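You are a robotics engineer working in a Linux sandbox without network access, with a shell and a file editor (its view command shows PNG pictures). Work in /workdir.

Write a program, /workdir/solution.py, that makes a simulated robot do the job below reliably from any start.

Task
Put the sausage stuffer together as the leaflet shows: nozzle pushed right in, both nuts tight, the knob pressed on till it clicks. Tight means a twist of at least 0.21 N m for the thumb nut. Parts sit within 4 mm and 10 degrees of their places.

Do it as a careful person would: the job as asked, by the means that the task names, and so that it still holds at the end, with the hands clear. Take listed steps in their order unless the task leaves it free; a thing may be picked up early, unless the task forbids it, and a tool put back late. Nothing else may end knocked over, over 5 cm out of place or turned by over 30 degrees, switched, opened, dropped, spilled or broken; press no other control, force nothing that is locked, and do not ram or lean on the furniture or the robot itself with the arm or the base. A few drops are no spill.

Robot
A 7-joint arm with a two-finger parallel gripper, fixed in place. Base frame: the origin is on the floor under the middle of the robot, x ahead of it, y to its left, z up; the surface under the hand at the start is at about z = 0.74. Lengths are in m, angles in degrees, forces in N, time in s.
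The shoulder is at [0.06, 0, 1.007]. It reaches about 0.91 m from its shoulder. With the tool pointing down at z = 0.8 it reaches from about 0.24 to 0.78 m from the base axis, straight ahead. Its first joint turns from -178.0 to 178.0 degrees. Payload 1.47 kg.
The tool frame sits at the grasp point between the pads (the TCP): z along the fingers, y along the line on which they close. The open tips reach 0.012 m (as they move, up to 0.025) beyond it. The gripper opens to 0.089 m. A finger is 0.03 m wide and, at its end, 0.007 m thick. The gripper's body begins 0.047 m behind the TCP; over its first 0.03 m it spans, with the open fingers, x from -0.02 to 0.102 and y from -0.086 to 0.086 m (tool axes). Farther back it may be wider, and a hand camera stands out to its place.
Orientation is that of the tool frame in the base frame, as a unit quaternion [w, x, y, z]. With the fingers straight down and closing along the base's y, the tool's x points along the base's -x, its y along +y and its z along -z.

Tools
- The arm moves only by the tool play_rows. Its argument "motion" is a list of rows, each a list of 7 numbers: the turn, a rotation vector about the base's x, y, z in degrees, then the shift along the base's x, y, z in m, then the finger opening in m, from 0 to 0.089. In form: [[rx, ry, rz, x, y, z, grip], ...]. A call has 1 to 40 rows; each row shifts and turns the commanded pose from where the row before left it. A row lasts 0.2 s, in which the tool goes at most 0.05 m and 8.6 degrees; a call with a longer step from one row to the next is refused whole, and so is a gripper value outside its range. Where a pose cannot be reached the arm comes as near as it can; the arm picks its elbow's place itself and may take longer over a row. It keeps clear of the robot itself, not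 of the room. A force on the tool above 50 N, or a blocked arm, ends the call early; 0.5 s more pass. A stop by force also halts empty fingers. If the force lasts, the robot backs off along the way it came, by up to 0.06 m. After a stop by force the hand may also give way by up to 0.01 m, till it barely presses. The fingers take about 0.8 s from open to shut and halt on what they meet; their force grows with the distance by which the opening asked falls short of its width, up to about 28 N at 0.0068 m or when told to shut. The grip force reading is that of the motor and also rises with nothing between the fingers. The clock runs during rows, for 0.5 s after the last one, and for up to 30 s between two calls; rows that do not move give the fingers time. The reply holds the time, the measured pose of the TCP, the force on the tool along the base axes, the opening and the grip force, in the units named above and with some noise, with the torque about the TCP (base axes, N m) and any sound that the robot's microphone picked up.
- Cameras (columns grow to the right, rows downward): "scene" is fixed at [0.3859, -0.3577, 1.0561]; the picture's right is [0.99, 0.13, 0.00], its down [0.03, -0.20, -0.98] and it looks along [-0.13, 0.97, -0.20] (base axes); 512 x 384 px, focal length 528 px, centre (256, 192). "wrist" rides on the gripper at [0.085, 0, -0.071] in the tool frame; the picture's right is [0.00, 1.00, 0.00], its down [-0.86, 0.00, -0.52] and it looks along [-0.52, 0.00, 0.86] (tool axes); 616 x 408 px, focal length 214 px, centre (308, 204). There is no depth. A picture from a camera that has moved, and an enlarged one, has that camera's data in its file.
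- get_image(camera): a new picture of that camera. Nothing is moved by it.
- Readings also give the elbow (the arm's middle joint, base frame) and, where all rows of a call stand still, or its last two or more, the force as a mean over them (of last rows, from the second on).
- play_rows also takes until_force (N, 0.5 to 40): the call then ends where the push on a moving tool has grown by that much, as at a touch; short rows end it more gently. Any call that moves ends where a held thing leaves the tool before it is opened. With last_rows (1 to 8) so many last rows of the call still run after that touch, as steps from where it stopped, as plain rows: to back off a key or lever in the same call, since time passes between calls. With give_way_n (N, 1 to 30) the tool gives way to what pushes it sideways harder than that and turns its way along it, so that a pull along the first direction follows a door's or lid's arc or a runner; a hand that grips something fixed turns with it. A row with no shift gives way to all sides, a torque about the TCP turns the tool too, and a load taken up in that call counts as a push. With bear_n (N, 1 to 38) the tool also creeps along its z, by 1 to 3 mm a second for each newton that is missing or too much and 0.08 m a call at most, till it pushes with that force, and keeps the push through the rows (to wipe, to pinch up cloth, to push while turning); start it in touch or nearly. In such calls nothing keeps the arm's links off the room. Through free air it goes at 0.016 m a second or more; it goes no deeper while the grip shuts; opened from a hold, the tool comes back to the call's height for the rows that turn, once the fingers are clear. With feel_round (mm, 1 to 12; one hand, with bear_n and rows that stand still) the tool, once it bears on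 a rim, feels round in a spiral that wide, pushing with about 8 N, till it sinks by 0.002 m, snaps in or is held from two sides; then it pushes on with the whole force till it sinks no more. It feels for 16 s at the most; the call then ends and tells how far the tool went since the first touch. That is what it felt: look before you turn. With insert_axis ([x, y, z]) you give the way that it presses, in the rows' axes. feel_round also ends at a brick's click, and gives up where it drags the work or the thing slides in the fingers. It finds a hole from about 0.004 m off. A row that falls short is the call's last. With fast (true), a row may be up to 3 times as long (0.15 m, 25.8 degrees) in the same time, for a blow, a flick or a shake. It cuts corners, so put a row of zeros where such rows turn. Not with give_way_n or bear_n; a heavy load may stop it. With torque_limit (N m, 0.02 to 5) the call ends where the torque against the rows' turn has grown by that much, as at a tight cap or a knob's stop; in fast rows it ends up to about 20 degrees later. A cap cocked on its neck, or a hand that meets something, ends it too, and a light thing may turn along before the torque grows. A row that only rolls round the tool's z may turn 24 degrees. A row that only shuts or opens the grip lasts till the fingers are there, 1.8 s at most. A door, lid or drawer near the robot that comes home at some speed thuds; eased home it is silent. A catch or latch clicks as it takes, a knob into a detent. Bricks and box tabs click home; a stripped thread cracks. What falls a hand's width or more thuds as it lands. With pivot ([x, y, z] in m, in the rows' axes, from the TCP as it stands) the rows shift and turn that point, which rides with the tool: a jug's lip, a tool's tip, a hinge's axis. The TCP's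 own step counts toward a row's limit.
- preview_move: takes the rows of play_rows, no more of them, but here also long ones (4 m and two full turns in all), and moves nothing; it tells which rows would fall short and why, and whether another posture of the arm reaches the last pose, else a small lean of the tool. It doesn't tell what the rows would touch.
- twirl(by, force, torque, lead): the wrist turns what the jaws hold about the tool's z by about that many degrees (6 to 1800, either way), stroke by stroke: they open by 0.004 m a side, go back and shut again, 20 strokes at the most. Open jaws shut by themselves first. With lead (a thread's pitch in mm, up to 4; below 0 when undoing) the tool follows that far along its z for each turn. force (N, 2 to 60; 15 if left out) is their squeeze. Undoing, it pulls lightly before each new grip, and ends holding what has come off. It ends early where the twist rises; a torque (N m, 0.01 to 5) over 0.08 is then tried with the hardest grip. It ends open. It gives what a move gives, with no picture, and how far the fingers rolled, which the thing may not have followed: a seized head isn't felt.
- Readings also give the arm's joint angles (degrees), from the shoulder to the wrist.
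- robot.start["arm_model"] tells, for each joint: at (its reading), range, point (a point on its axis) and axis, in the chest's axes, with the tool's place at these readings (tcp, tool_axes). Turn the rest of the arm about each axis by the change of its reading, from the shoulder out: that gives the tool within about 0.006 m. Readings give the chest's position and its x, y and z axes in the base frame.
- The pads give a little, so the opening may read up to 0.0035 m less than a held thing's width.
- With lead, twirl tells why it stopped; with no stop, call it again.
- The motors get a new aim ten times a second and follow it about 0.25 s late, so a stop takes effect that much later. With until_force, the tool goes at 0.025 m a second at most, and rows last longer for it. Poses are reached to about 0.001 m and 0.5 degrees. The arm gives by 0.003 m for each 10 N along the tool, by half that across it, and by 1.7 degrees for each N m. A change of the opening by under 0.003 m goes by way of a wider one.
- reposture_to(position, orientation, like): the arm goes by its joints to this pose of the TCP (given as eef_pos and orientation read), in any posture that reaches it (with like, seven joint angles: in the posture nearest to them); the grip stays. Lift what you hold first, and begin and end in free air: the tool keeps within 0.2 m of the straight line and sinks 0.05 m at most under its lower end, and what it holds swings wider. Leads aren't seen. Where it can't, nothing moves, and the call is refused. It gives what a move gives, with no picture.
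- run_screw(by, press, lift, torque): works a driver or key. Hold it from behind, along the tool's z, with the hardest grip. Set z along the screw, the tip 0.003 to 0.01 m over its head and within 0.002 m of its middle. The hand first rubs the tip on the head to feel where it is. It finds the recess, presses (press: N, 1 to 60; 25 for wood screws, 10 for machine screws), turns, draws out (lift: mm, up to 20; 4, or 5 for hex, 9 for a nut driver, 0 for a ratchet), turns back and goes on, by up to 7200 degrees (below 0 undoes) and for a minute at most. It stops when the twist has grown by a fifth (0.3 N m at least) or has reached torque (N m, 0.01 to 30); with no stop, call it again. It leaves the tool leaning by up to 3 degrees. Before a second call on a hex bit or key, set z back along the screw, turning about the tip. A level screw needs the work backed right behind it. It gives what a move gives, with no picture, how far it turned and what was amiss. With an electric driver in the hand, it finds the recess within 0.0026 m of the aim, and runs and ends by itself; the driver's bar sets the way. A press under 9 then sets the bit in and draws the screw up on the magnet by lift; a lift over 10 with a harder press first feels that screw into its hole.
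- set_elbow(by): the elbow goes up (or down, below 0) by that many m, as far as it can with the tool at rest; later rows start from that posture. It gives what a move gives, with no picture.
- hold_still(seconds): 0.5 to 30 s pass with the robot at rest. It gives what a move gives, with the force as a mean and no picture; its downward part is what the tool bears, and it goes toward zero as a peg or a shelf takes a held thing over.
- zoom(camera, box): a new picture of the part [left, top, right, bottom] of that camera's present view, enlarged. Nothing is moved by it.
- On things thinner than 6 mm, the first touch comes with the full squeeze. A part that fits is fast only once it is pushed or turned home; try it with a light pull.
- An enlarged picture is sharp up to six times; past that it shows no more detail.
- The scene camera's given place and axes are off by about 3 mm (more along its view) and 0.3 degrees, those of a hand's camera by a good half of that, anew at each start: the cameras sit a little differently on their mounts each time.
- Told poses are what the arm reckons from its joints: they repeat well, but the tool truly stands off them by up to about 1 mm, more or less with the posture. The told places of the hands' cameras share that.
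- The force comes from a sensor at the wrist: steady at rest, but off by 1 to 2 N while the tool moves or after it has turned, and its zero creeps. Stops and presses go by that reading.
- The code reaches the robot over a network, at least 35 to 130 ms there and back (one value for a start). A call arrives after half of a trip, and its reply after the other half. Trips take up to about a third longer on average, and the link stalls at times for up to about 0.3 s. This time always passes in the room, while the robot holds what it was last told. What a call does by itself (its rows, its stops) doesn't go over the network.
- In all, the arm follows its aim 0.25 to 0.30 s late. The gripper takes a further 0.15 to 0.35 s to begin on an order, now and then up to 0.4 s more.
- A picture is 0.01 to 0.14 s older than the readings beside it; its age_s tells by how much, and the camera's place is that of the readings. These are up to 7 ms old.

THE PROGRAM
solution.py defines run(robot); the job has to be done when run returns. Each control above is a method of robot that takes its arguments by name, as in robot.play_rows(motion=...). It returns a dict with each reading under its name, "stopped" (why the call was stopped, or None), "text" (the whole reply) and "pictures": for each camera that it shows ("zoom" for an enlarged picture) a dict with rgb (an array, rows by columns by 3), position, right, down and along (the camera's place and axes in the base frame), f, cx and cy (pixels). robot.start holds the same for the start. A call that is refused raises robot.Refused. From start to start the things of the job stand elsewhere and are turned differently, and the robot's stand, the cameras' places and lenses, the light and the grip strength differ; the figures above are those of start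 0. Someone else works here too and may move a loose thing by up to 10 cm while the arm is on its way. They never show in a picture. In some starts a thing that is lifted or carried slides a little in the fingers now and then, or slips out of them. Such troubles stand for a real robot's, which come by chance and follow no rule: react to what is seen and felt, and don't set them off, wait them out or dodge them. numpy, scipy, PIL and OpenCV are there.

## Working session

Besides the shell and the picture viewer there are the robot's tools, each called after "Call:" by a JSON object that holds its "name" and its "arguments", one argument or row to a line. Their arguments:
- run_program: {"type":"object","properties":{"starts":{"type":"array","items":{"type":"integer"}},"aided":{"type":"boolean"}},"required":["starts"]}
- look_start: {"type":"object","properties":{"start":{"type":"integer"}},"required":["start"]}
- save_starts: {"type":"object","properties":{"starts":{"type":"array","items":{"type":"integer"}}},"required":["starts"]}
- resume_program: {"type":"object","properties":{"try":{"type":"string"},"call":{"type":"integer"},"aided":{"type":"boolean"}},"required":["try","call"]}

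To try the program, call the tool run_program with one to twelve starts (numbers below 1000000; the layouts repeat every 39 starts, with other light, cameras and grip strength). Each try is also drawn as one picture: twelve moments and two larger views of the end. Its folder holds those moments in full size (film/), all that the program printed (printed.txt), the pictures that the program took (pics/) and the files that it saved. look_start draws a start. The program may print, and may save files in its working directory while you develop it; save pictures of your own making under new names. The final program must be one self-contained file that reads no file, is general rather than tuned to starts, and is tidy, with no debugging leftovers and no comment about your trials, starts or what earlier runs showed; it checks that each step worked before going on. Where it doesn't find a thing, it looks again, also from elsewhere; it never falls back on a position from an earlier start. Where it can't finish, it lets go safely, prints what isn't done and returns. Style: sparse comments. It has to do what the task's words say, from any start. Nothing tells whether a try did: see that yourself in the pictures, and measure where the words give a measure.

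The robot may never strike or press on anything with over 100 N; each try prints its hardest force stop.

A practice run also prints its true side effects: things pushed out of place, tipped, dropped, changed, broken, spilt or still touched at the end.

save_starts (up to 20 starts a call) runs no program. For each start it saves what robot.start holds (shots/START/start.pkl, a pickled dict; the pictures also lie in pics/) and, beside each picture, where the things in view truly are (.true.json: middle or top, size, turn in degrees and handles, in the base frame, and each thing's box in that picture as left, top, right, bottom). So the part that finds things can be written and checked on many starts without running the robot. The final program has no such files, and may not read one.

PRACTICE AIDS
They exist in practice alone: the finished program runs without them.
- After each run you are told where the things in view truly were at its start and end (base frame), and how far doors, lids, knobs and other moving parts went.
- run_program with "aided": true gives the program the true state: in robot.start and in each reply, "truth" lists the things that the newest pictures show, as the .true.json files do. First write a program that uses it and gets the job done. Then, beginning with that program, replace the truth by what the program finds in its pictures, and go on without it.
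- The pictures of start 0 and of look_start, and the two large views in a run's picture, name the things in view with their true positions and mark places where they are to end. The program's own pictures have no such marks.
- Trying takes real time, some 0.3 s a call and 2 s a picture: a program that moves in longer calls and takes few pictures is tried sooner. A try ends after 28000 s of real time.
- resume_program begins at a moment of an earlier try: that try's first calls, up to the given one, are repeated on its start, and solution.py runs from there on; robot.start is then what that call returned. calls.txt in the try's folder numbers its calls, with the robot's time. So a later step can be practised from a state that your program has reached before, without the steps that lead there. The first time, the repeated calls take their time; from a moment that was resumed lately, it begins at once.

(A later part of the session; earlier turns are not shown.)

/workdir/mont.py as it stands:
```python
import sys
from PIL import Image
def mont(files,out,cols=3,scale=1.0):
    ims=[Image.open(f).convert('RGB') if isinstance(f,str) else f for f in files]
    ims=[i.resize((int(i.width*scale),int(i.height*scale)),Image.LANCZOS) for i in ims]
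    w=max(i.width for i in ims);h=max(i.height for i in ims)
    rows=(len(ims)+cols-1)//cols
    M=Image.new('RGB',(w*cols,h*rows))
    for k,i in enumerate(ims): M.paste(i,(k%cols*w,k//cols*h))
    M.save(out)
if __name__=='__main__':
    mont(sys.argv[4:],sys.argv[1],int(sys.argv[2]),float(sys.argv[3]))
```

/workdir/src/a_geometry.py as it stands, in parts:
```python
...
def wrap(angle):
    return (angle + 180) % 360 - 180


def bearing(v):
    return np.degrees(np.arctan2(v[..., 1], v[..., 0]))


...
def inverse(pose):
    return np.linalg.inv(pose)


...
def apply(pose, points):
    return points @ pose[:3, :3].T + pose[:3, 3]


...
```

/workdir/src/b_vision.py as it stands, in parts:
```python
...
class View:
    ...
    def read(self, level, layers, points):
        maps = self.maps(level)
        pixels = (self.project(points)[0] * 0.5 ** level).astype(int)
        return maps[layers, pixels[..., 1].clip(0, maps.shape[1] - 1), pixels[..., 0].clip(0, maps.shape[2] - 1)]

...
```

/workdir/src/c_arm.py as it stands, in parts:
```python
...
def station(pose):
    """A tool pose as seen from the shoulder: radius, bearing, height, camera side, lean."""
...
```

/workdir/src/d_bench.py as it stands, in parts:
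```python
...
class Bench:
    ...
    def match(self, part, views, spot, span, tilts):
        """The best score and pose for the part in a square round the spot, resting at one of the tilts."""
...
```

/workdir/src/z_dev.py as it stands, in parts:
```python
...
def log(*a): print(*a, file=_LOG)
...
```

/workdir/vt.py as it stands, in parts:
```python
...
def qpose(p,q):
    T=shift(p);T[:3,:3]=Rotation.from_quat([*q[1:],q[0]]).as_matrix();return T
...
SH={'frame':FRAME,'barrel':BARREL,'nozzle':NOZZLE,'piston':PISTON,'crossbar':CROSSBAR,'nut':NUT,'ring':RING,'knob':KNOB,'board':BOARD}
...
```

View /workdir/runs/017_start19/film.png

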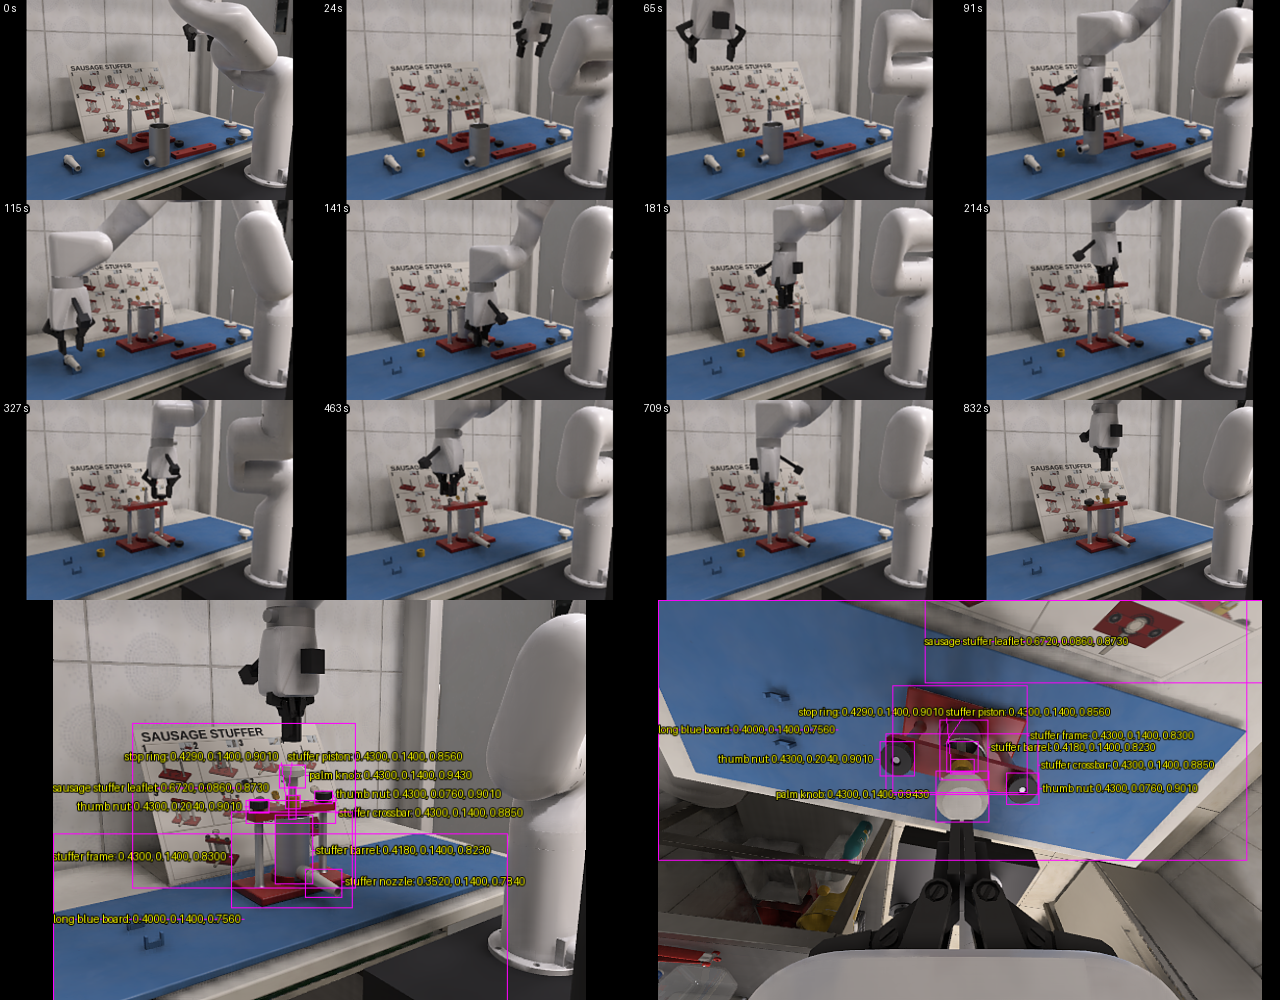

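```bash
cd /workdir; grep -n -i 'click\|sound\|thud\|crack' runs/017_*/log.txt | cut -c1-330; echo; sed -n 1,100p runs/017_start19/log.txt | cut -c1-200
```

```text
runs/017_start19/log.txt:398:STEP the knob has not clicked

  #1 repose<survey t=3/3 p=[0.4011, -0.0797, 1.0805] F=[0.0, -0.1, -0.2] g=0.0887 q=[-13, -25, 0, 122, 0, 83, 0] 
  #2 travel<overlook<survey t=7/5 p=[0.4001, 0.1455, 1.0498] F=[0.5, -0.2, -0.3] g=0.0887 q=[1, -35, 20, 137, 8, 62, 16] 
  #3 pic wrist f=214 look<survey
  #4 travel<survey t=11/12 p=[0.4293, 0.1399, 0.9896] F=[0.2, -0.1, 0.0] g=0.0887 q=[-21, -19, 38, 128, 12, 68, 99] 
  #5 pic wrist f=432 look<survey
  #6 travel<survey t=15/16 p=[0.4286, 0.1396, 0.9904] F=[0.4, -0.4, -0.7] g=0.0887 q=[-4, -16, 22, 129, 7, 67, -6] 
  #7 pic wrist f=559 look<survey
  #8 travel<survey t=19/20 p=[0.4288, 0.1393, 0.9899] F=[0.1, 0.3, 0.0] g=0.0887 q=[9, -16, 11, 129, 3, 66, -113] 
  #9 pic wrist f=437 look<survey
STEP the barrel is not on
  #10 travel<overlook<locate t=24/24 p=[0.3978, -0.1191, 1.0497] F=[0.5, 0.0, -0.4] g=0.0887 q=[-26, -35, 3, 139, 9, 63, -27] 
  #11 pic wrist f=349 look<locate<attempt
  #12 travel<overlook<locate t=28/28 p=[0.3972, 0.1308, 1.0496] F=[0.7, -0.2, -0.4] g=0.0887 q=[-16, -41, 31, 138, 19, 65, 5] 
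  #13 pic wrist f=349 look<locate<attempt
  #14 travel<overlook<locate t=32/32 p=[0.397, 0.3811, 1.0498] F=[0.4, 0.0, -0.3] g=0.0887 q=[-36, -18, 80, 108, 8, 64, 42] 
  #15 pic wrist f=349 look<locate<attempt
  #16 travel<take<carry t=49/68 p=[0.2745, 0.2004, 0.9] F=[0.5, -0.1, -0.5] g=0.078 q=[7, -37, 36, 156, 24, 58, -22] 
  #17 pic wrist f=617 look<refit<take
  #18 grip<withdraw<attempt t=50/70 p=[0.2746, 0.2004, 0.9001] F=[0.5, -0.3, -0.3] g=0.0879 q=[7, -37, 36, 156, 24, 58, -22] 
  #19 move<nudge<withdraw t=52/71 p=[0.2748, 0.2005, 1.0051] F=[0.3, -0.3, -0.9] g=0.0879 q=[5, -43, 29, 142, 20, 78, -22] 
  #20 travel<overlook<locate t=57/74 p=[0.3991, -0.1123, 1.0504] F=[0.0, -0.2, -0.7] g=0.0879 q=[-25, -35, 3, 139, 8, 63, -26] 
  #21 pic wrist f=349 look<locate<attempt
  #22 travel<overlook<locate t=61/78 p=[0.3988, 0.1378, 1.0496] F=[0.2, 0.1, -0.5] g=0.0879 q=[-14, -40, 30, 137, 18, 64, 7] 
  #23 pic wrist f=348 look<locate<attempt
  #24 travel<overlook<locate t=65/81 p=[0.3986, 0.388, 1.0499] F=[-0.2, -0.1, -0.4] g=0.0879 q=[-38, -14, 84, 107, 4, 64, 46] 
  #25 pic wrist f=348 look<locate<attempt
  #26 travel<take<carry t=78/100 p=[0.3291, 0.2523, 0.9001] F=[0.4, -0.1, -0.2] g=0.078 q=[-3, -20, 45, 143, 18, 53, -16] 
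  #27 pic wrist f=617 look<refit<take
  #28 pic wrist f=214 look<check_surroundings<take
   @ barrel before pick c=[327.3 264.9 809. ] tilt=0.0 yaw=-166.3 ERR=[ 0.3  0.9 -0. ] true tilt=0 yaw=-167.0
  #29 place_exactly<take<carry t=79/104 p=[0.3299, 0.2534, 0.9002] F=[0.1, -0.1, -0.5] g=0.078 q=[-3, -20, 45, 143, 18, 53, -16] 
  #30 place_exactly<take<carry t=80/104 p=[0.3299, 0.2534, 0.9002] F=[0.1, 0.1, -0.4] g=0.078 q=[-3, -20, 45, 143, 18, 53, -16] 
  #31 place_exactly<take<carry t=81/105 p=[0.3305, 0.2541, 0.8995] F=[-0.2, -0.4, -0.2] g=0.078 q=[-4, -20, 45, 143, 18, 53, -16] 
  #32 feel<take<carry t=84/107 p=[0.3302, 0.2545, 0.845] F=[0.3, 0.2, 0.0] g=0.078 q=[-8, -11, 52, 147, 14, 41, -13] 
  #33 place_exactly<take<carry t=85/108 p=[0.3303, 0.2545, 0.8453] F=[-0.1, 0.0, -0.1] g=0.078 q=[-8, -11, 52, 147, 14, 41, -13] 
  #34 place_exactly<take<carry t=86/109 p=[0.3294, 0.2538, 0.8453] F=[0.3, 0.2, -0.2] g=0.078 q=[-8, -12, 52, 147, 14, 41, -13] 
  #35 place_exactly<take<carry t=87/109 p=[0.3309, 0.2543, 0.8453] F=[-0.2, -0.1, -0.2] g=0.078 q=[-8, -11, 52, 147, 14, 41, -13] 
  #36 grip<take<carry t=89/112 p=[0.3309, 0.2543, 0.8453] F=[-0.1, 0.2, -0.2] g=0.0577 q=[-8, -11, 52, 147, 14, 41, -13] 
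  #37 pic wrist f=392 look<see_load<take
   ref barrel [-0.3  0.3  0.3] [-0.1  0.3  1.8]
  #38 move<nudge<carry t=91/115 p=[0.33, 0.2538, 0.8759] F=[-0.1, 0.3, -2.1] g=0.0577 q=[-6, -17, 48, 145, 17, 48, -16] 
  #39 pic wrist f=398 look<see_load<check_hold
   hold barrel [-0.1 -0.5  0.1] [-0.6 -0.1 -1. ]
  #40 travel<insert<carry t=95/121 p=[0.4299, 0.1419, 0.888] F=[0.3, 0.3, -1.9] g=0.0577 q=[2, -8, 19, 139, 4, 49, -103] 
  #41 pic wrist f=403 look<see_load<check_hold
   hold barrel [ 0.2 -0.6  0.1] [-1.1  0.9 -1.3]
  #42 pic wrist f=665 look<insert<carry
   @ frame as base c=[429.5 141.3 830.5] tilt=0.0 yaw=-90.0 ERR=[-0.5  1.3  0.5] true tilt=0 yaw=-90.0
  #43 place_exactly<insert<carry t=96/124 p=[0.4287, 0.1411, 0.876] F=[-0.2, 0.3, -1.9] g=0.0577 q=[2, -7, 18, 141, 4, 46, -104] 
  #44 place_exactly<insert<carry t=97/125 p=[0.4275, 0.1418, 0.8757] F=[-0.3, 0.7, -2.1] g=0.0577 q=[2, -7, 18, 141, 4, 46, -104] 
  #45 place_exactly<insert<carry t=98/126 p=[0.4276, 0.1418, 0.8757] F=[-0.2, 0.6, -2.2] g=0.0577 q=[2, -7, 18, 141, 4, 46, -104] 
  #46 feel<insert<carry t=100/128 p=[0.4278, 0.1417, 0.8693] F=[0.3, -0.6, -1.7] g=0.0577 q=[2, -6, 18, 141, 4, 45, -104] stopped in row 4: the force on the tool changed by as much as was aske
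  #47 pic wrist f=400 look<see_load<check_hold
   hold barrel [-0.   0.1 -0.1] [0.2 0.5 0.2]
   short barrel 11.3
  #48 move<nudge<insert t=101/130 p=[0.4276, 0.1419, 0.8867] F=[0.2, -0.4, -2.3] g=0.0577 q=[2, -8, 18, 140, 5, 48, -104] 
  #49 pic wrist f=400 look<see_load<check_hold
   hold barrel [-0.  -0.1  0.1] [ 0.2  0.1 -0.2]
  #50 pic wrist f=665 look<insert<carry
   @ frame as base c=[429.4 141.4 830.5] tilt=0.0 yaw=-90.1 ERR=[-0.6  1.4  0.5] true tilt=0 yaw=-90.0
  #51 place_exactly<insert<carry t=102/132 p=[0.4275, 0.1416, 0.8756] F=[-0.1, -0.2, -1.8] g=0.0577 q=[2, -7, 18, 141, 4, 46, -104] 
  #52 place_exactly<insert<carry t=103/134 p=[0.4286, 0.142, 0.8758] F=[0.2, 0.0, -2.2] g=0.0577 q=[2, -7, 18, 140, 4, 46, -104] 
  #53 place_exactly<insert<carry t=104/135 p=[0.4272, 0.1418, 0.8762] F=[0.1, -0.6, -2.0] g=0.0577 q=[2, -7, 18, 141, 4, 46, -104] 
  #54 feel<insert<carry t=106/137 p=[0.4276, 0.1418, 0.8595] F=[0.6, -0.1, -2.3] g=0.0577 q=[2, -5, 18, 142, 4, 43, -104] stopped in row 6: the force on the tool changed by as much as was aske
   short barrel 1.5
  #55 grip<release<carry t=107/138 p=[0.4277, 0.1418, 0.8598] F=[0.4, 0.0, -0.1] g=0.0731 q=[2, -5, 18, 142, 4, 43, -104] 
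  #56 move<nudge<release t=109/139 p=[0.4272, 0.1411, 0.9127] F=[0.5, 0.2, 0.1] g=0.0731 q=[3, -11, 17, 138, 5, 53, -105] 
  #57 pic wrist f=564 look<verify<install
   verify barrel [-0.2  0.  -0. ] [0.3 0.2 0.1] 0.63
   @ barrel seated c=[418.5 141.9 823. ] tilt=0.0 yaw=-89.7 ERR=[0.5 1.9 0. ] true tilt=0 yaw=-90.0
STEP the nozzle is not on
  #58 travel<take<carry t=114/143 p=[0.3796, 0.4093, 0.8288] F=[0.4, 0.1, 0.0] g=0.0351 q=[24, 22, 30, 116, -16, 46, -117] 
  #59 pic wrist f=696 look<refit<take
  #60 pic wrist f=214 look<check_surroundings<take
   @ nozzle before pick c=[385.4 410.7 769.8] tilt=90.0 yaw=-89.9 ERR=[-0.6  0.7 -1.2] true tilt=90 yaw=-90.0
  #61 place_exactly<take<carry t=115/146 p=[0.3796, 0.4108, 0.8271] F=[0.2, 0.3, 0.0] g=0.0351 q=[24, 23, 30, 115, -16, 46, -117] 
  #62 place_exactly<take<carry t=116/147 p=[0.3804, 0.4101, 0.827] F=[-0.1, -0.3, 0.3] g=0.0351 q=[24, 23, 30, 115, -16, 46, -117] 
  #63 place_exactly<take<carry t=117/147 p=[0.3804, 0.4101, 0.827] F=[-0.1, -0.1, 0.0] g=0.0351 q=[24, 23, 30, 115, -16, 46, -117] 
  #64 feel<take<carry t=120/149 p=[0.3808, 0.4111, 0.7815] F=[0.1, 0.5, 0.5] g=0.0351 q=[26, 28, 27, 116, -20, 40, -115] 
  #65 place_exactly<take<carry t=121/150 p=[0.3806, 0.4107, 0.7816] F=[0.5, 0.7, 0.1] g=0.0351 q=[26, 28, 27, 116, -20, 40, -115] 
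  #66 place_exactly<take<carry t=122/151 p=[0.3806, 0.4107, 0.7815] F=[0.3, 0.3, 0.2] g=0.0351 q=[26, 28, 27, 116, -20, 40, -115] 
  #67 place_exactly<take<carry t=123/152 p=[0.3798, 0.4112, 0.7814] F=[0.4, 0.5, 0.2] g=0.0351 q=[26, 28, 27, 116, -20, 40, -114] 
  #68 grip<take<carry t=125/153 p=[0.3801, 0.4103, 0.7813] F=[0.6, -1.9, 0.0] g=0.0188 q=[26, 28, 27, 116, -20, 40, -114] 
  #69 pic wrist f=459 look<see_load<take
   ref nozzle [-0.  -1.1  0.2] [-1.1  1.3 -0.5]
  #70 move<nudge<carry t=126/156 p=[0.38, 0.4102, 0.8114] F=[-0.1, 0.0, -0.2] g=0.0188 q=[25, 24, 29, 116, -17, 44, -116] 
  #71 pic wrist f=459 look<see_load<check_hold
   hold nozzle [-0.1  4.1 -2. ] [0.6 2.8 2.5]
  #72 travel<insert<carry t=132/163 p=[0.3129, 0.1401, 0.798] F=[0.1, 0.3, 0.5] g=0.0188 q=[12, -18, 21, 168, 8, 25, -153] 
  #73 pic wrist f=473 look<see_load<check_hold
   hold nozzle [ 0.1 -0.4  1.3] [ 0.3 -1.6 -1.7]
  #74 pic wrist f=542 look<insert<carry
   @ barrel as base c=[420.3 141.6 823. ] tilt=0.0 yaw=-89.3 ERR=[2.3 1.6 0. ] true tilt=0 yaw=-90.0
  #75 place_exactly<insert<carry t=133/166 p=[0.3271, 0.1399, 0.7974] F=[0.2, 0.2, 0.1] g=0.0188 q=[11, -15, 20, 166, 6, 24, -155] 
  #76 feel<insert<carry t=134/167 p=[0.3281, 0.1396, 0.7969] F=[0.1, -0.1, -0.2] g=0.0188 q=[11, -15, 20, 166, 6, 24, -155] stopped in row 3: the force on the tool changed by as much as was aske
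  #77 pic wrist f=466 look<see_load<check_hold
   hold nozzle [-0.  -2.9  0.4] [-0.2 -0.6 -1.2]
   short nozzle 21.5
  #78 move<nudge<insert t=135/169 p=[0.3172, 0.1401, 0.7971] F=[0.1, -0.7, -0.3] g=0.0188 q=[12, -17, 20, 168, 7, 25, -155] 
  #79 pic wrist f=457 look<see_load<check_hold
```

```bash
cd /workdir; sed -n 378,399p runs/017_start19/log.txt | cut -c1-260; echo; grep -v '^  #' runs/017_start0/log.txt | cut -c1-150
```

```text
  #289 pic wrist f=740 look<see_load<take
   ref knob [ 0.3  0.1 -0. ] [-0.8 -1.3  0.2]
  #290 move<nudge<carry t=801/1100 p=[0.2572, -0.1614, 0.811] F=[0.1, 0.4, -0.4] g=0.0403 q=[-25, -27, -18, 170, -13, 36, 15] 
  #291 pic wrist f=742 look<see_load<check_hold
   hold knob [ 0.3 -0.1 -0. ] [ 0.1 -0.2 -0.2]
  #292 travel<insert<carry t=807/1106 p=[0.4285, 0.1404, 0.9814] F=[0.1, 0.4, -0.2] g=0.0403 q=[12, -15, 8, 130, 2, 65, 5] 
  #293 pic wrist f=845 look<see_load<check_hold
   hold knob [ 0.2  0.  -0. ] [ 1.5 -0.2 -0.2]
  #294 pic wrist f=582 look<insert<carry
   @ piston as base c=[429.3 141.4 855.5] tilt=0.0 yaw=59.2 ERR=[ 0.3  1.4 -0.5] true tilt=0 yaw=-76.0
  #295 place_exactly<insert<carry t=808/1109 p=[0.4265, 0.1402, 0.9697] F=[0.1, 0.2, 0.2] g=0.0403 q=[12, -14, 8, 131, 2, 64, 4] 
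  #296 place_exactly<insert<carry t=809/1110 p=[0.4275, 0.1413, 0.9701] F=[0.2, 0.3, -0.2] g=0.0403 q=[12, -14, 8, 131, 2, 64, 5] 
  #297 place_exactly<insert<carry t=810/1112 p=[0.4285, 0.1404, 0.9698] F=[0.0, 0.3, -0.1] g=0.0403 q=[12, -14, 8, 131, 2, 64, 4] 
  #298 feel<insert<carry t=812/1115 p=[0.4288, 0.1402, 0.9529] F=[0.5, -1.4, 2.8] g=0.0403 q=[12, -13, 8, 133, 2, 61, 5]  heard: snap
   short knob -2.8
  #299 grip<release<carry t=813/1117 p=[0.4281, 0.1404, 0.9516] F=[0.2, -0.1, 0.4] g=0.0621 q=[12, -13, 8, 133, 2, 60, 5] 
  #300 move<nudge<release t=815/1118 p=[0.4279, 0.1408, 0.9959] F=[0.3, 0.1, 0.4] g=0.0621 q=[12, -15, 8, 128, 2, 68, 5] 
  #301 pic wrist f=910 look<verify<install
   verify knob [ 0.1 -0.   0. ] [ 0.8  0.5 -2.4] 0.88
   @ knob seated c=[429.2 141.4 946. ] tilt=0.0 yaw=59.2 ERR=[-0.8  0.4  3. ] true tilt=0 yaw=-29.0
STEP the knob has not clicked
  #302 grip<press<<lambda> t=816/1121 p=[0.428, 0.1408, 0.9958] F=[0.0, -0.4, 0.0] g=0.0 q=[12, -15, 8, 128, 2, 68, 5] 

STEP the barrel is not on
   @ barrel before pick c=[276.4 679.1 809. ] tilt=0.0 yaw=-20.0 ERR=[ 1.4  1.1 -0. ] true tilt=0 yaw=-20.0
   ref barrel [ 0.1  0.  -0.1] [-0.   0.7  0.5]
   hold barrel [ 0.   0.1 -0.1] [ 0.3  0.3 -0.1]
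   hold barrel [-0.   0.2 -0.2] [ 0.8  0.3 -0.3]
   short barrel -0.0
   @ barrel before pick c=[146.9 558.6 809. ] tilt=0.0 yaw=-44.3 ERR=[ 0.9  1.6 -0. ] true tilt=0 yaw=-45.0
   ref barrel [-0.1 -0.2  0.9] [-0.5  0.9  0.5]
   hold barrel [ 0.1 -0.4  0.1] [-0.1  0.  -0.8]
   hold barrel [ 0.2 -0.1 -1.9] [ 0.3  0.5 -0.6]
   @ frame as base c=[347.1 545.3 830.5] tilt=0.0 yaw=-45.2 ERR=[1.1 1.3 0.5] true tilt=0 yaw=-45.0
   hold barrel [ 0.2 -0.4 -2.1] [ 0.   0.1 -1.4]
   short barrel 11.5
   hold barrel [ 0.4  0.2 -1.9] [0.4 0.3 0.3]
   @ frame as base c=[347.  545.2 830.5] tilt=0.0 yaw=-45.2 ERR=[1.  1.2 0.5] true tilt=0 yaw=-45.0
   hold barrel [ 0.4  0.1 -1.8] [0.3 0.1 0.2]
   short barrel 12.5
   verify barrel [-0.1  0.   1.2] [-0.3  1.2  0.1] 0.72
   @ barrel seated c=[338.8 538.2 823. ] tilt=0.0 yaw=-44.2 ERR=[1.8 0.2 0. ] true tilt=0 yaw=-48.0
STEP the nozzle is not on
   @ piston before pick c=[237.1 469.6 837.5] tilt=0.0 yaw=-0.0 ERR=[0.1 0.6 0.5] true tilt=0 yaw=75.0
   ref piston [-0.1 -0.2  0. ] [-0.4 -0.1 -0.4]
   hold piston [-0.1  0.5 -0. ] [ 0.6 -0.1  0.4]
   hold piston [ 0.2 -0.3  0. ] [ 0.  -0.3  0.2]
   short piston 0.0
   @ nozzle before pick c=[125.8 704.6 770.8] tilt=88.6 yaw=-45.1 ERR=[ 0.8  0.6 -0.2] true tilt=90 yaw=-45.0
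   ref nozzle [0.1 2.2 0.3] [1.8 0.1 0.4]
   hold nozzle [-0.2  1.4 -0.9] [0.6 1.5 2.4]
   hold nozzle [-0.1 -2.6 -1. ] [-1.3  1.5 -3.3]
   @ barrel as base c=[337.7 540.2 823. ] tilt=0.0 yaw=-44.0 ERR=[0.7 2.2 0. ] true tilt=0 yaw=-48.0
   hold nozzle [-0.2  0.8 -1. ] [0.5 1.4 1. ]
   short nozzle 18.8
   hold nozzle [ 0.  -6.1 -0.2] [-2.5  0.3 -4.9]
   @ barrel as base c=[338.4 540.2 823. ] tilt=0.0 yaw=-44.0 ERR=[0.4 3.2 0. ] true tilt=0 yaw=-48.0
   hold nozzle [-0.  -2.4 -0.6] [-0.5  1.1 -2.2]
   short nozzle 18.1
   verify nozzle [ 2.  -2.   3.4] [-3.5  2.3  3.1] 0.29
   @ nozzle seated c=[292.6 492.8 788.1] tilt=90.0 yaw=-44.0 ERR=[ 3.6 -2.2  4.1] true tilt=94 yaw=-47.0
STEP the piston is not on
   @ piston before pick c=[177.6 543.3 837.5] tilt=0.0 yaw=-0.1 ERR=[0.6 0.3 0.5] true tilt=0 yaw=75.0
   ref piston [-0.2 -0.4 -0. ] [-0.2  0.3 -0.5]
   hold piston [-0.1  0.4 -0. ] [ 0.3 -0.3  0.5]
   hold piston [ 0.1  0.3 -0. ] [ 0.1 -1.   0.4]
   @ barrel as base c=[339.1 538.4 823. ] tilt=0.0 yaw=-44.0 ERR=[1.1 0.4 0. ] true tilt=0 yaw=-48.0
   short piston 0.3
   verify piston [ 0.2  0.  -0. ] [-0.1  0.7  0.3] 0.58
   @ piston seated c=[346.9 546.6 855.5] tilt=0.0 yaw=-14.0 ERR=[ 0.9  0.6 -0.5] true tilt=0 yaw=61.0
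STEP the crossbar is not on
   @ crossbar before pick c=[481.4 413.7 760.5] tilt=0.0 yaw=149.1 ERR=[0.4 0.7 0.5] true tilt=0 yaw=149.0
   ref crossbar [-0.2 -0.2 -0.2] [-0.3 -1.1 -0.8]
   hold crossbar [ 0.   0.1 -0.1] [ 0.7 -0.5 -0. ]
   @ crossbar before pick c=[474.6 399.5 760.5] tilt=0.0 yaw=146.3 ERR=[0.6 0.5 0.5] true tilt=0 yaw=146.0
   ref crossbar [-0.5 -0.1 -0.2] [ 0.1 -1.4 -0.9]
   hold crossbar [ 0.2 -0.   0.1] [-0.2  0.   0.2]
   hold crossbar [ 0.2 -0.2  0.2] [-0.1  0.4  0.3]
   @ frame as base c=[346.9 545.2 830.5] tilt=0.0 yaw=-45.4 ERR=[-0.1  0.2  0.5] true tilt=0 yaw=-45.0
   hold crossbar [-0.   1.8 -0.4] [ 0.6 -0.4 -3.7]
   short crossbar 27.5
   hold crossbar [ 0.4 -2.8  0.5] [-0.6  0.6  2.7]
   @ frame as base c=[346.9 545.  830.5] tilt=0.0 yaw=-45.4 ERR=[-0.1 -0.   0.5] true tilt=0 yaw=-45.0
   hold crossbar [-0.3  0.8 -0.6] [ 0.3 -0.7 -4.8]
   short crossbar 30.4
   hold crossbar [ 0.2 -1.1  0.6] [-0.4  0.6  4.5]
   @ frame as base c=[346.4 544.6 830.5] tilt=0.0 yaw=-45.3 ERR=[-0.6 -0.4  0.5] true tilt=0 yaw=-45.0
   short crossbar 0.5
   verify crossbar [-0.3 -0.1  0.2] [-0.1  1.2 -0.1] 0.83
   @ crossbar seated c=[346.4 544.6 885.5] tilt=0.0 yaw=134.7 ERR=[ 0.4 -0.4  0.5] true tilt=0 yaw=135.0
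STEP the first nut is not on
   @ first nut before pick c=[345.6 410.9 763. ] tilt=0.0 yaw=0.0 ERR=[0.6 0.9 0. ] true tilt=0 yaw=86.0
   ref first nut [-0.5  0.3 -0.3] [-2.3 -1.2  1.9]
   hold first nut [ 0.   1.3 -0.1] [ 4.1  0.2 -2.9]
   hold first nut [-0.3  0.8  0. ] [-0.1 -0.2 -0.4]
   @ frame as base c=[346.9 545.1 830.5] tilt=0.0 yaw=-44.9 ERR=[-0.1  0.1  0.5] true tilt=0 yaw=-45.0
   hold first nut [-0.4  1.   0. ] [ 0.2 -0.2 -0.4]
   short first nut 9.6
   hold first nut [-0.3  0.9  0. ] [ 0.2 -0.  -0.7]
   @ frame as base c=[346.9 545.2 830.5] tilt=0.0 yaw=-44.9 ERR=[-0.1  0.2  0.5] true tilt=0 yaw=-45.0
   hold first nut [-0.4  0.8  0. ] [ 0.2 -0.1 -0.6]
   short first nut 9.4
   hold first nut [-0.4  6.4 -0. ] [ 1.6 -0.1 -1.1]
   @ frame as base c=[346.8 545.  830.5] tilt=0.0 yaw=-44.7 ERR=[-0.2  0.   0.5] true tilt=0 yaw=-45.0
   hold first nut [-0.   0.4 -0. ] [ 0.3  0.1 -0.2]
   short first nut 9.9
   verify first nut [ 0.1 -0.1 -0. ] [ 0.7  0.5 -0.1] 0.82
   @ first nut seated c=[392.2 500.  909. ] tilt=0.0 yaw=15.3 ERR=[0.2 1.  1. ] true tilt=0 yaw=103.0
STEP the first nut is not tight
STEP the second nut is not on
```

```bash
cd /workdir; cat > t_hold.py <<'E'
from vt import *
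import re
D=sys.argv[1]; name=None; ims=[]
L=open(D+'/log.txt').read().split('\n')
for i,l in enumerate(L):
    m=re.match(r'  #(\d+) pic .*see_load',l)
    if not m: continue
    w=L[i+1].split(); 
    nm=[x for x in w if x in SH][0]
    d=pickle.load(open(f'{D}/v{int(m[1]):03d}.pkl','rb')); T=qpose(d['pos'],d['quat'])
    tr=[t for t in d['truth'] or [] if t['name'].split()[-1]==nm]
    s=''
    if tr:
        t=min(tr,key=lambda t:np.linalg.norm(t['centre']-T[:3,3])); s=f"{np.round(apply(inverse(T),np.array(t['centre']))*1000,1)} tilt {t['tilt']} lean {station(T)[4]:.1f} relyaw {wrap(t['yaw']-bearing(T[:3,0])):.1f} g {d['grip']}"
    print(m[1],L[i+1].strip().ljust(60),s)
    if nm in sys.argv[2:]: ims.append(Image.fromarray(d['pic']['rgb']))
if ims: mont(ims,'tmp/m.png',5,0.6)
E
python3 t_hold.py runs/017_start0; python3 t_hold.py runs/017_start19 nut ring nozzle
```

```text
29 ref barrel [ 0.1  0.  -0.1] [-0.   0.7  0.5]                 [16.9 -4.2 34.4] tilt 0 lean -9.9 relyaw 115.2 g 0.058
31 hold barrel [ 0.   0.1 -0.1] [ 0.3  0.3 -0.1]                [17.2 -4.1 34. ] tilt 0 lean -9.9 relyaw 115.1 g 0.058
33 hold barrel [-0.   0.2 -0.2] [ 0.8  0.3 -0.3]                [17.9 -4.7 34.1] tilt 0 lean -9.7 relyaw 114.9 g 0.058
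78 ref barrel [-0.1 -0.2  0.9] [-0.5  0.9  0.5]                 [ -6.2 -11.9  35.6] tilt 0 lean 9.9 relyaw -179.9 g 0.0565
80 hold barrel [ 0.1 -0.4  0.1] [-0.1  0.  -0.8]                [ -6.5 -12.1  35.8] tilt 0 lean 9.9 relyaw -179.9 g 0.0565
82 hold barrel [ 0.2 -0.1 -1.9] [ 0.3  0.5 -0.6]                [ -6.  -11.5  36.2] tilt 0 lean 9.6 relyaw 179.9 g 0.0565
88 hold barrel [ 0.2 -0.4 -2.1] [ 0.   0.1 -1.4]                [ -6.5 -12.1  35.7] tilt 0 lean 9.6 relyaw -179.6 g 0.0565
90 hold barrel [ 0.4  0.2 -1.9] [0.4 0.3 0.3]                   [ -5.6 -11.8  35.8] tilt 0 lean 9.6 relyaw -179.6 g 0.0565
96 hold barrel [ 0.4  0.1 -1.8] [0.3 0.1 0.2]                   [ -6.1 -11.6  35.7] tilt 0 lean 10.3 relyaw 179.9 g 0.0565
111 ref piston [-0.1 -0.2  0. ] [-0.4 -0.1 -0.4]                 [-0.7 -1.1 53.3] tilt 0 lean -0.2 relyaw -0.0 g 0.0119
113 hold piston [-0.1  0.5 -0. ] [ 0.6 -0.1  0.4]                [-0.1 -1.  53.9] tilt 0 lean -0.2 relyaw -0.0 g 0.0119
115 hold piston [ 0.2 -0.3  0. ] [ 0.  -0.3  0.2]                [-0.8 -0.5 53.7] tilt 0 lean -0.2 relyaw -0.0 g 0.0119
133 ref nozzle [0.1 2.2 0.3] [1.8 0.1 0.4]                       [-3.2  1.5 12.8] tilt 90 lean -10.2 relyaw 90.3 g 0.0191
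135 hold nozzle [-0.2  1.4 -0.9] [0.6 1.5 2.4]                   [-2.9  0.8 12.4] tilt 90 lean -10.2 relyaw 90.4 g 0.0191
137 hold nozzle [-0.1 -2.6 -1. ] [-1.3  1.5 -3.3]                [-3.4  0.4 11.9] tilt 93 lean -13.3 relyaw 91.1 g 0.0187
143 hold nozzle [-0.2  0.8 -1. ] [0.5 1.4 1. ]                   [-3.3  1.2 12.7] tilt 90 lean -10.4 relyaw 89.9 g 0.0187
145 hold nozzle [ 0.  -6.1 -0.2] [-2.5  0.3 -4.9]                [-2.6  1.2 12.8] tilt 91 lean -10.6 relyaw 90.8 g 0.0187
151 hold nozzle [-0.  -2.4 -0.6] [-0.5  1.1 -2.2]                [-3.3  0.9 12.9] tilt 87 lean -5.3 relyaw 89.3 g 0.0187
168 ref piston [-0.2 -0.4 -0. ] [-0.2  0.3 -0.5]                 [-1.2 -0.6 52.4] tilt 0 lean -0.0 relyaw -0.0 g 0.0119
170 hold piston [-0.1  0.4 -0. ] [ 0.3 -0.3  0.5]                [-1.1 -1.  53. ] tilt 0 lean -0.0 relyaw -0.0 g 0.0119
172 hold piston [ 0.1  0.3 -0. ] [ 0.1 -1.   0.4]                [-1.4 -1.6 52.9] tilt 0 lean 0.1 relyaw -0.4 g 0.0119
203 ref crossbar [-0.2 -0.2 -0.2] [-0.3 -1.1 -0.8]               [ 0.  -0.5 20.7] tilt 0 lean 0.0 relyaw -179.9 g 0.0299
205 hold crossbar [ 0.   0.1 -0.1] [ 0.7 -0.5 -0. ]              [ 0.8 -1.1 20.7] tilt 0 lean 0.0 relyaw -179.8 g 0.0299
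223 ref crossbar [-0.5 -0.1 -0.2] [ 0.1 -1.4 -0.9]               [ 0.1 -0.9 20.6] tilt 0 lean 0.1 relyaw -179.9 g 0.0299
225 hold crossbar [ 0.2 -0.   0.1] [-0.2  0.   0.2]              [-0.6 -0.4 20.5] tilt 0 lean 0.1 relyaw -179.9 g 0.0299
227 hold crossbar [ 0.2 -0.2  0.2] [-0.1  0.4  0.3]              [-0.1 -0.3 20.3] tilt 0 lean 0.3 relyaw -180.0 g 0.0299
233 hold crossbar [-0.   1.8 -0.4] [ 0.6 -0.4 -3.7]              [-0.4 -0.4 20.4] tilt 2 lean -0.1 relyaw -179.8 g 0.0299
235 hold crossbar [ 0.4 -2.8  0.5] [-0.6  0.6  2.7]              [-0.1  0.7 20.5] tilt 1 lean 0.2 relyaw 179.8 g 0.0299
241 hold crossbar [-0.3  0.8 -0.6] [ 0.3 -0.7 -4.8]              [-0.4 -0.1 20.2] tilt 3 lean 1.1 relyaw -179.4 g 0.0299
245 hold crossbar [ 0.2 -1.1  0.6] [-0.4  0.6  4.5]              [ 0.1  0.6 19.8] tilt 0 lean 2.7 relyaw -180.0 g 0.0299
265 ref first nut [-0.5  0.3 -0.3] [-2.3 -1.2  1.9]              [-0.3 -1.1 18.7] tilt 0 lean -0.3 relyaw 56.1 g 0.0299
267 hold first nut [ 0.   1.3 -0.1] [ 4.1  0.2 -2.9]             [ 0.2 -0.7 17.8] tilt 0 lean -0.5 relyaw 56.0 g 0.0299
269 hold first nut [-0.3  0.8  0. ] [-0.1 -0.2 -0.4]             [-0.5 -0.9 18.6] tilt 2 lean -1.9 relyaw 55.6 g 0.0299
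275 hold first nut [-0.4  1.   0. ] [ 0.2 -0.2 -0.4]             [-0.7 -1.1 18.5] tilt 2 lean -1.9 relyaw 56.1 g 0.0299
277 hold first nut [-0.3  0.9  0. ] [ 0.2 -0.  -0.7]             [-0.5 -1.2 18.9] tilt 1 lean -1.7 relyaw 56.1 g 0.0299
283 hold first nut [-0.4  0.8  0. ] [ 0.2 -0.1 -0.6]             [-1.  -1.4 18.3] tilt 2 lean -1.7 relyaw 56.1 g 0.0299
287 hold first nut [-0.4  6.4 -0. ] [ 1.6 -0.1 -1.1]             [ 0.7 -0.9 18. ] tilt 6 lean -1.0 relyaw 57.2 g 0.0299
293 hold first nut [-0.   0.4 -0. ] [ 0.3  0.1 -0.2]             [-0.  -0.7 18. ] tilt 1 lean -7.9 relyaw 57.0 g 0.0299
37 ref barrel [-0.3  0.3  0.3] [-0.1  0.3  1.8]                 [ 4.2 -9.4 36.3] tilt 0 lean -0.0 relyaw 147.7 g 0.0577
39 hold barrel [-0.1 -0.5  0.1] [-0.6 -0.1 -1. ]                [ 4.4 -9.9 36.9] tilt 0 lean -0.0 relyaw 147.7 g 0.0577
41 hold barrel [ 0.2 -0.6  0.1] [-1.1  0.9 -1.3]                [ 3.5 -9.4 36. ] tilt 0 lean 0.1 relyaw 148.4 g 0.0577
47 hold barrel [-0.   0.1 -0.1] [0.2 0.5 0.2]                   [ 3.3 -9.4 36.3] tilt 1 lean 0.7 relyaw 148.4 g 0.0577
49 hold barrel [-0.  -0.1  0.1] [ 0.2  0.1 -0.2]                [ 3.  -9.3 36.7] tilt 1 lean 0.7 relyaw 148.4 g 0.0577
69 ref nozzle [-0.  -1.1  0.2] [-1.1  1.3 -0.5]                 [-5.8  0.7 10.3] tilt 90 lean -0.3 relyaw 89.5 g 0.0188
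71 hold nozzle [-0.1  4.1 -2. ] [0.6 2.8 2.5]                   [-5.9  0.8 10.4] tilt 90 lean -0.3 relyaw 89.5 g 0.0188
73 hold nozzle [ 0.1 -0.4  1.3] [ 0.3 -1.6 -1.7]                [-6.4  0.1  9.5] tilt 94 lean -4.6 relyaw 90.2 g 0.0188
77 hold nozzle [-0.  -2.9  0.4] [-0.2 -0.6 -1.2]                [-6.1  0.4 10.4] tilt 97 lean -4.5 relyaw 89.8 g 0.0188
79 hold nozzle [-0.  -0.9  0.2] [-0.2 -0.4 -0.1]                [-6.  -0.  10.6] tilt 97 lean -4.5 relyaw 89.8 g 0.0188
99 ref piston [-0.5 -2.2 -0. ] [-1.7 -0.3  2.2]                 [ 1.2  0.9 53.3] tilt 0 lean -0.4 relyaw -105.7 g 0.0116
101 hold piston [-0.   0.1  0. ] [-0.2 -0.1  0.3]                [ 0.8  0.6 53.1] tilt 0 lean -0.3 relyaw -105.8 g 0.0116
103 hold piston [ 0.1 -0.5  0. ] [0.9 0.3 0.8]                   [ 0.6  0.6 53.7] tilt 1 lean -1.1 relyaw -106.3 g 0.0116
122 ref crossbar [ 0.1 -0.  -0. ] [ 0.3  0.5 -0.2]               [-1.6  0.8 20.6] tilt 0 lean 0.1 relyaw -179.9 g 0.0299
124 hold crossbar [-0.  0. -0.] [-0.1  0.2  0.6]                 [-1.3  0.1 21.3] tilt 0 lean 0.2 relyaw -179.9 g 0.0299
126 hold crossbar [-0.1  0.2  0. ] [0.9 0.1 0.2]                 [-1.6  0.6 21.1] tilt 0 lean 0.3 relyaw -180.0 g 0.0299
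132 hold crossbar [0.1 2.8 0.1] [0.4 0.4 0.2]                    [-1.3  1.1 20.8] tilt 3 lean 0.3 relyaw 179.5 g 0.0299
134 hold crossbar [-0.2  0.3 -0.2] [-0.2 -0.1  0.5]              [-1.3  1.  20.8] tilt 3 lean 0.3 relyaw 179.6 g 0.0299
154 ref first nut [-0.6  1.7  0.1] [ 0.6 -1.5 -0.8]              [ 2.6 -0.2 19.6] tilt 1 lean -9.9 relyaw -130.7 g 0.0299
156 hold first nut [ 0.2 10.  -0. ] [ 0.9 -0.9  4.5]             [ 2.1  0.5 19.1] tilt 1 lean -9.9 relyaw -130.8 g 0.0299
158 hold first nut [ 0.4  0.7 -0.2] [-0.5 -0.1  1.1]             [ 1.6  0.3 19.3] tilt 10 lean -19.6 relyaw -129.7 g 0.0299
196 ref second nut [ 0.4 -0.4  0. ] [-0.7  1.3  0.8]             [-0.3  0.5 18.1] tilt 0 lean -0.2 relyaw 22.8 g 0.0296
198 hold second nut [-0.   0.6  0.2] [ 0.3  0.3 -0.6]            [-0.5 -0.2 18.4] tilt 0 lean -0.2 relyaw 22.8 g 0.0296
200 hold second nut [ -0.2 -22.6  -0. ] [-1.3 -0.4 -0.6]         [ 0.4  0.9 18.2] tilt 0 lean -0.4 relyaw 22.7 g 0.0296
206 hold second nut [ 0.1 -6.1  0.1] [-2.4  0.1  1. ]            [-0.4  1.  17.4] tilt 22 lean 21.9 relyaw 24.1 g 0.0296
208 hold second nut [0. 2. 0.] [ 1.  -0.2 -0.3]                  [-0.3  0.1 17.8] tilt 22 lean 22.1 relyaw 24.1 g 0.0296
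214 hold second nut [ 0.3 -0.2  0.1] [-0.3  0.1  0.5]            [-0.1  0.8 17.5] tilt 27 lean 27.0 relyaw 24.8 g 0.0296
257 ref stop ring [-0.5  5.5  0.1] [-4.7 -0.5  7.6]              [-0.  -0.1 18.9] tilt 0 lean 0.0 relyaw -2.0 g 0.0229
259 hold stop ring [-0.1  0.5  0. ] [-2.   0.2  2.7]             [-0.3  0.1 19.2] tilt 0 lean 0.1 relyaw -2.1 g 0.0229
261 hold stop ring [-0.3  0.1 -0.1] [-0.8 -0.2  0. ]             [ 0.3  0.2 18.8] tilt 1 lean -0.7 relyaw -1.1 g 0.0229
266 hold stop ring [-0.5 12.1 -0.1] [1.2 0.3 3.7]                [ 0.2  0.7 19.1] tilt 1 lean -0.7 relyaw -1.1 g 0.0229
268 hold stop ring [ 0.2 -0.9 -0.2] [ 2.6 -0.2 -7.8]             [-0.2 -0.  18.2] tilt 0 lean -0.4 relyaw -2.1 g 0.0229
274 hold stop ring [-0.3 -5.5 -0.1] [-3.4  0.1  4.9]             [ 0.1 -0.2 18.9] tilt 11 lean -11.1 relyaw -1.1 g 0.0229
289 ref knob [ 0.3  0.1 -0. ] [-0.8 -1.3  0.2]                   [0.4 0.2 9.9] tilt 1 lean -0.3 relyaw -44.1 g 0.0403
291 hold knob [ 0.3 -0.1 -0. ] [ 0.1 -0.2 -0.2]                  [ 1.  -0.1 10. ] tilt 1 lean -0.3 relyaw -44.1 g 0.0403
293 hold knob [ 0.2  0.  -0. ] [ 1.5 -0.2 -0.2]                  [ 0.7 -0.5  9.4] tilt 1 lean -0.5 relyaw -44.0 g 0.0403
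```

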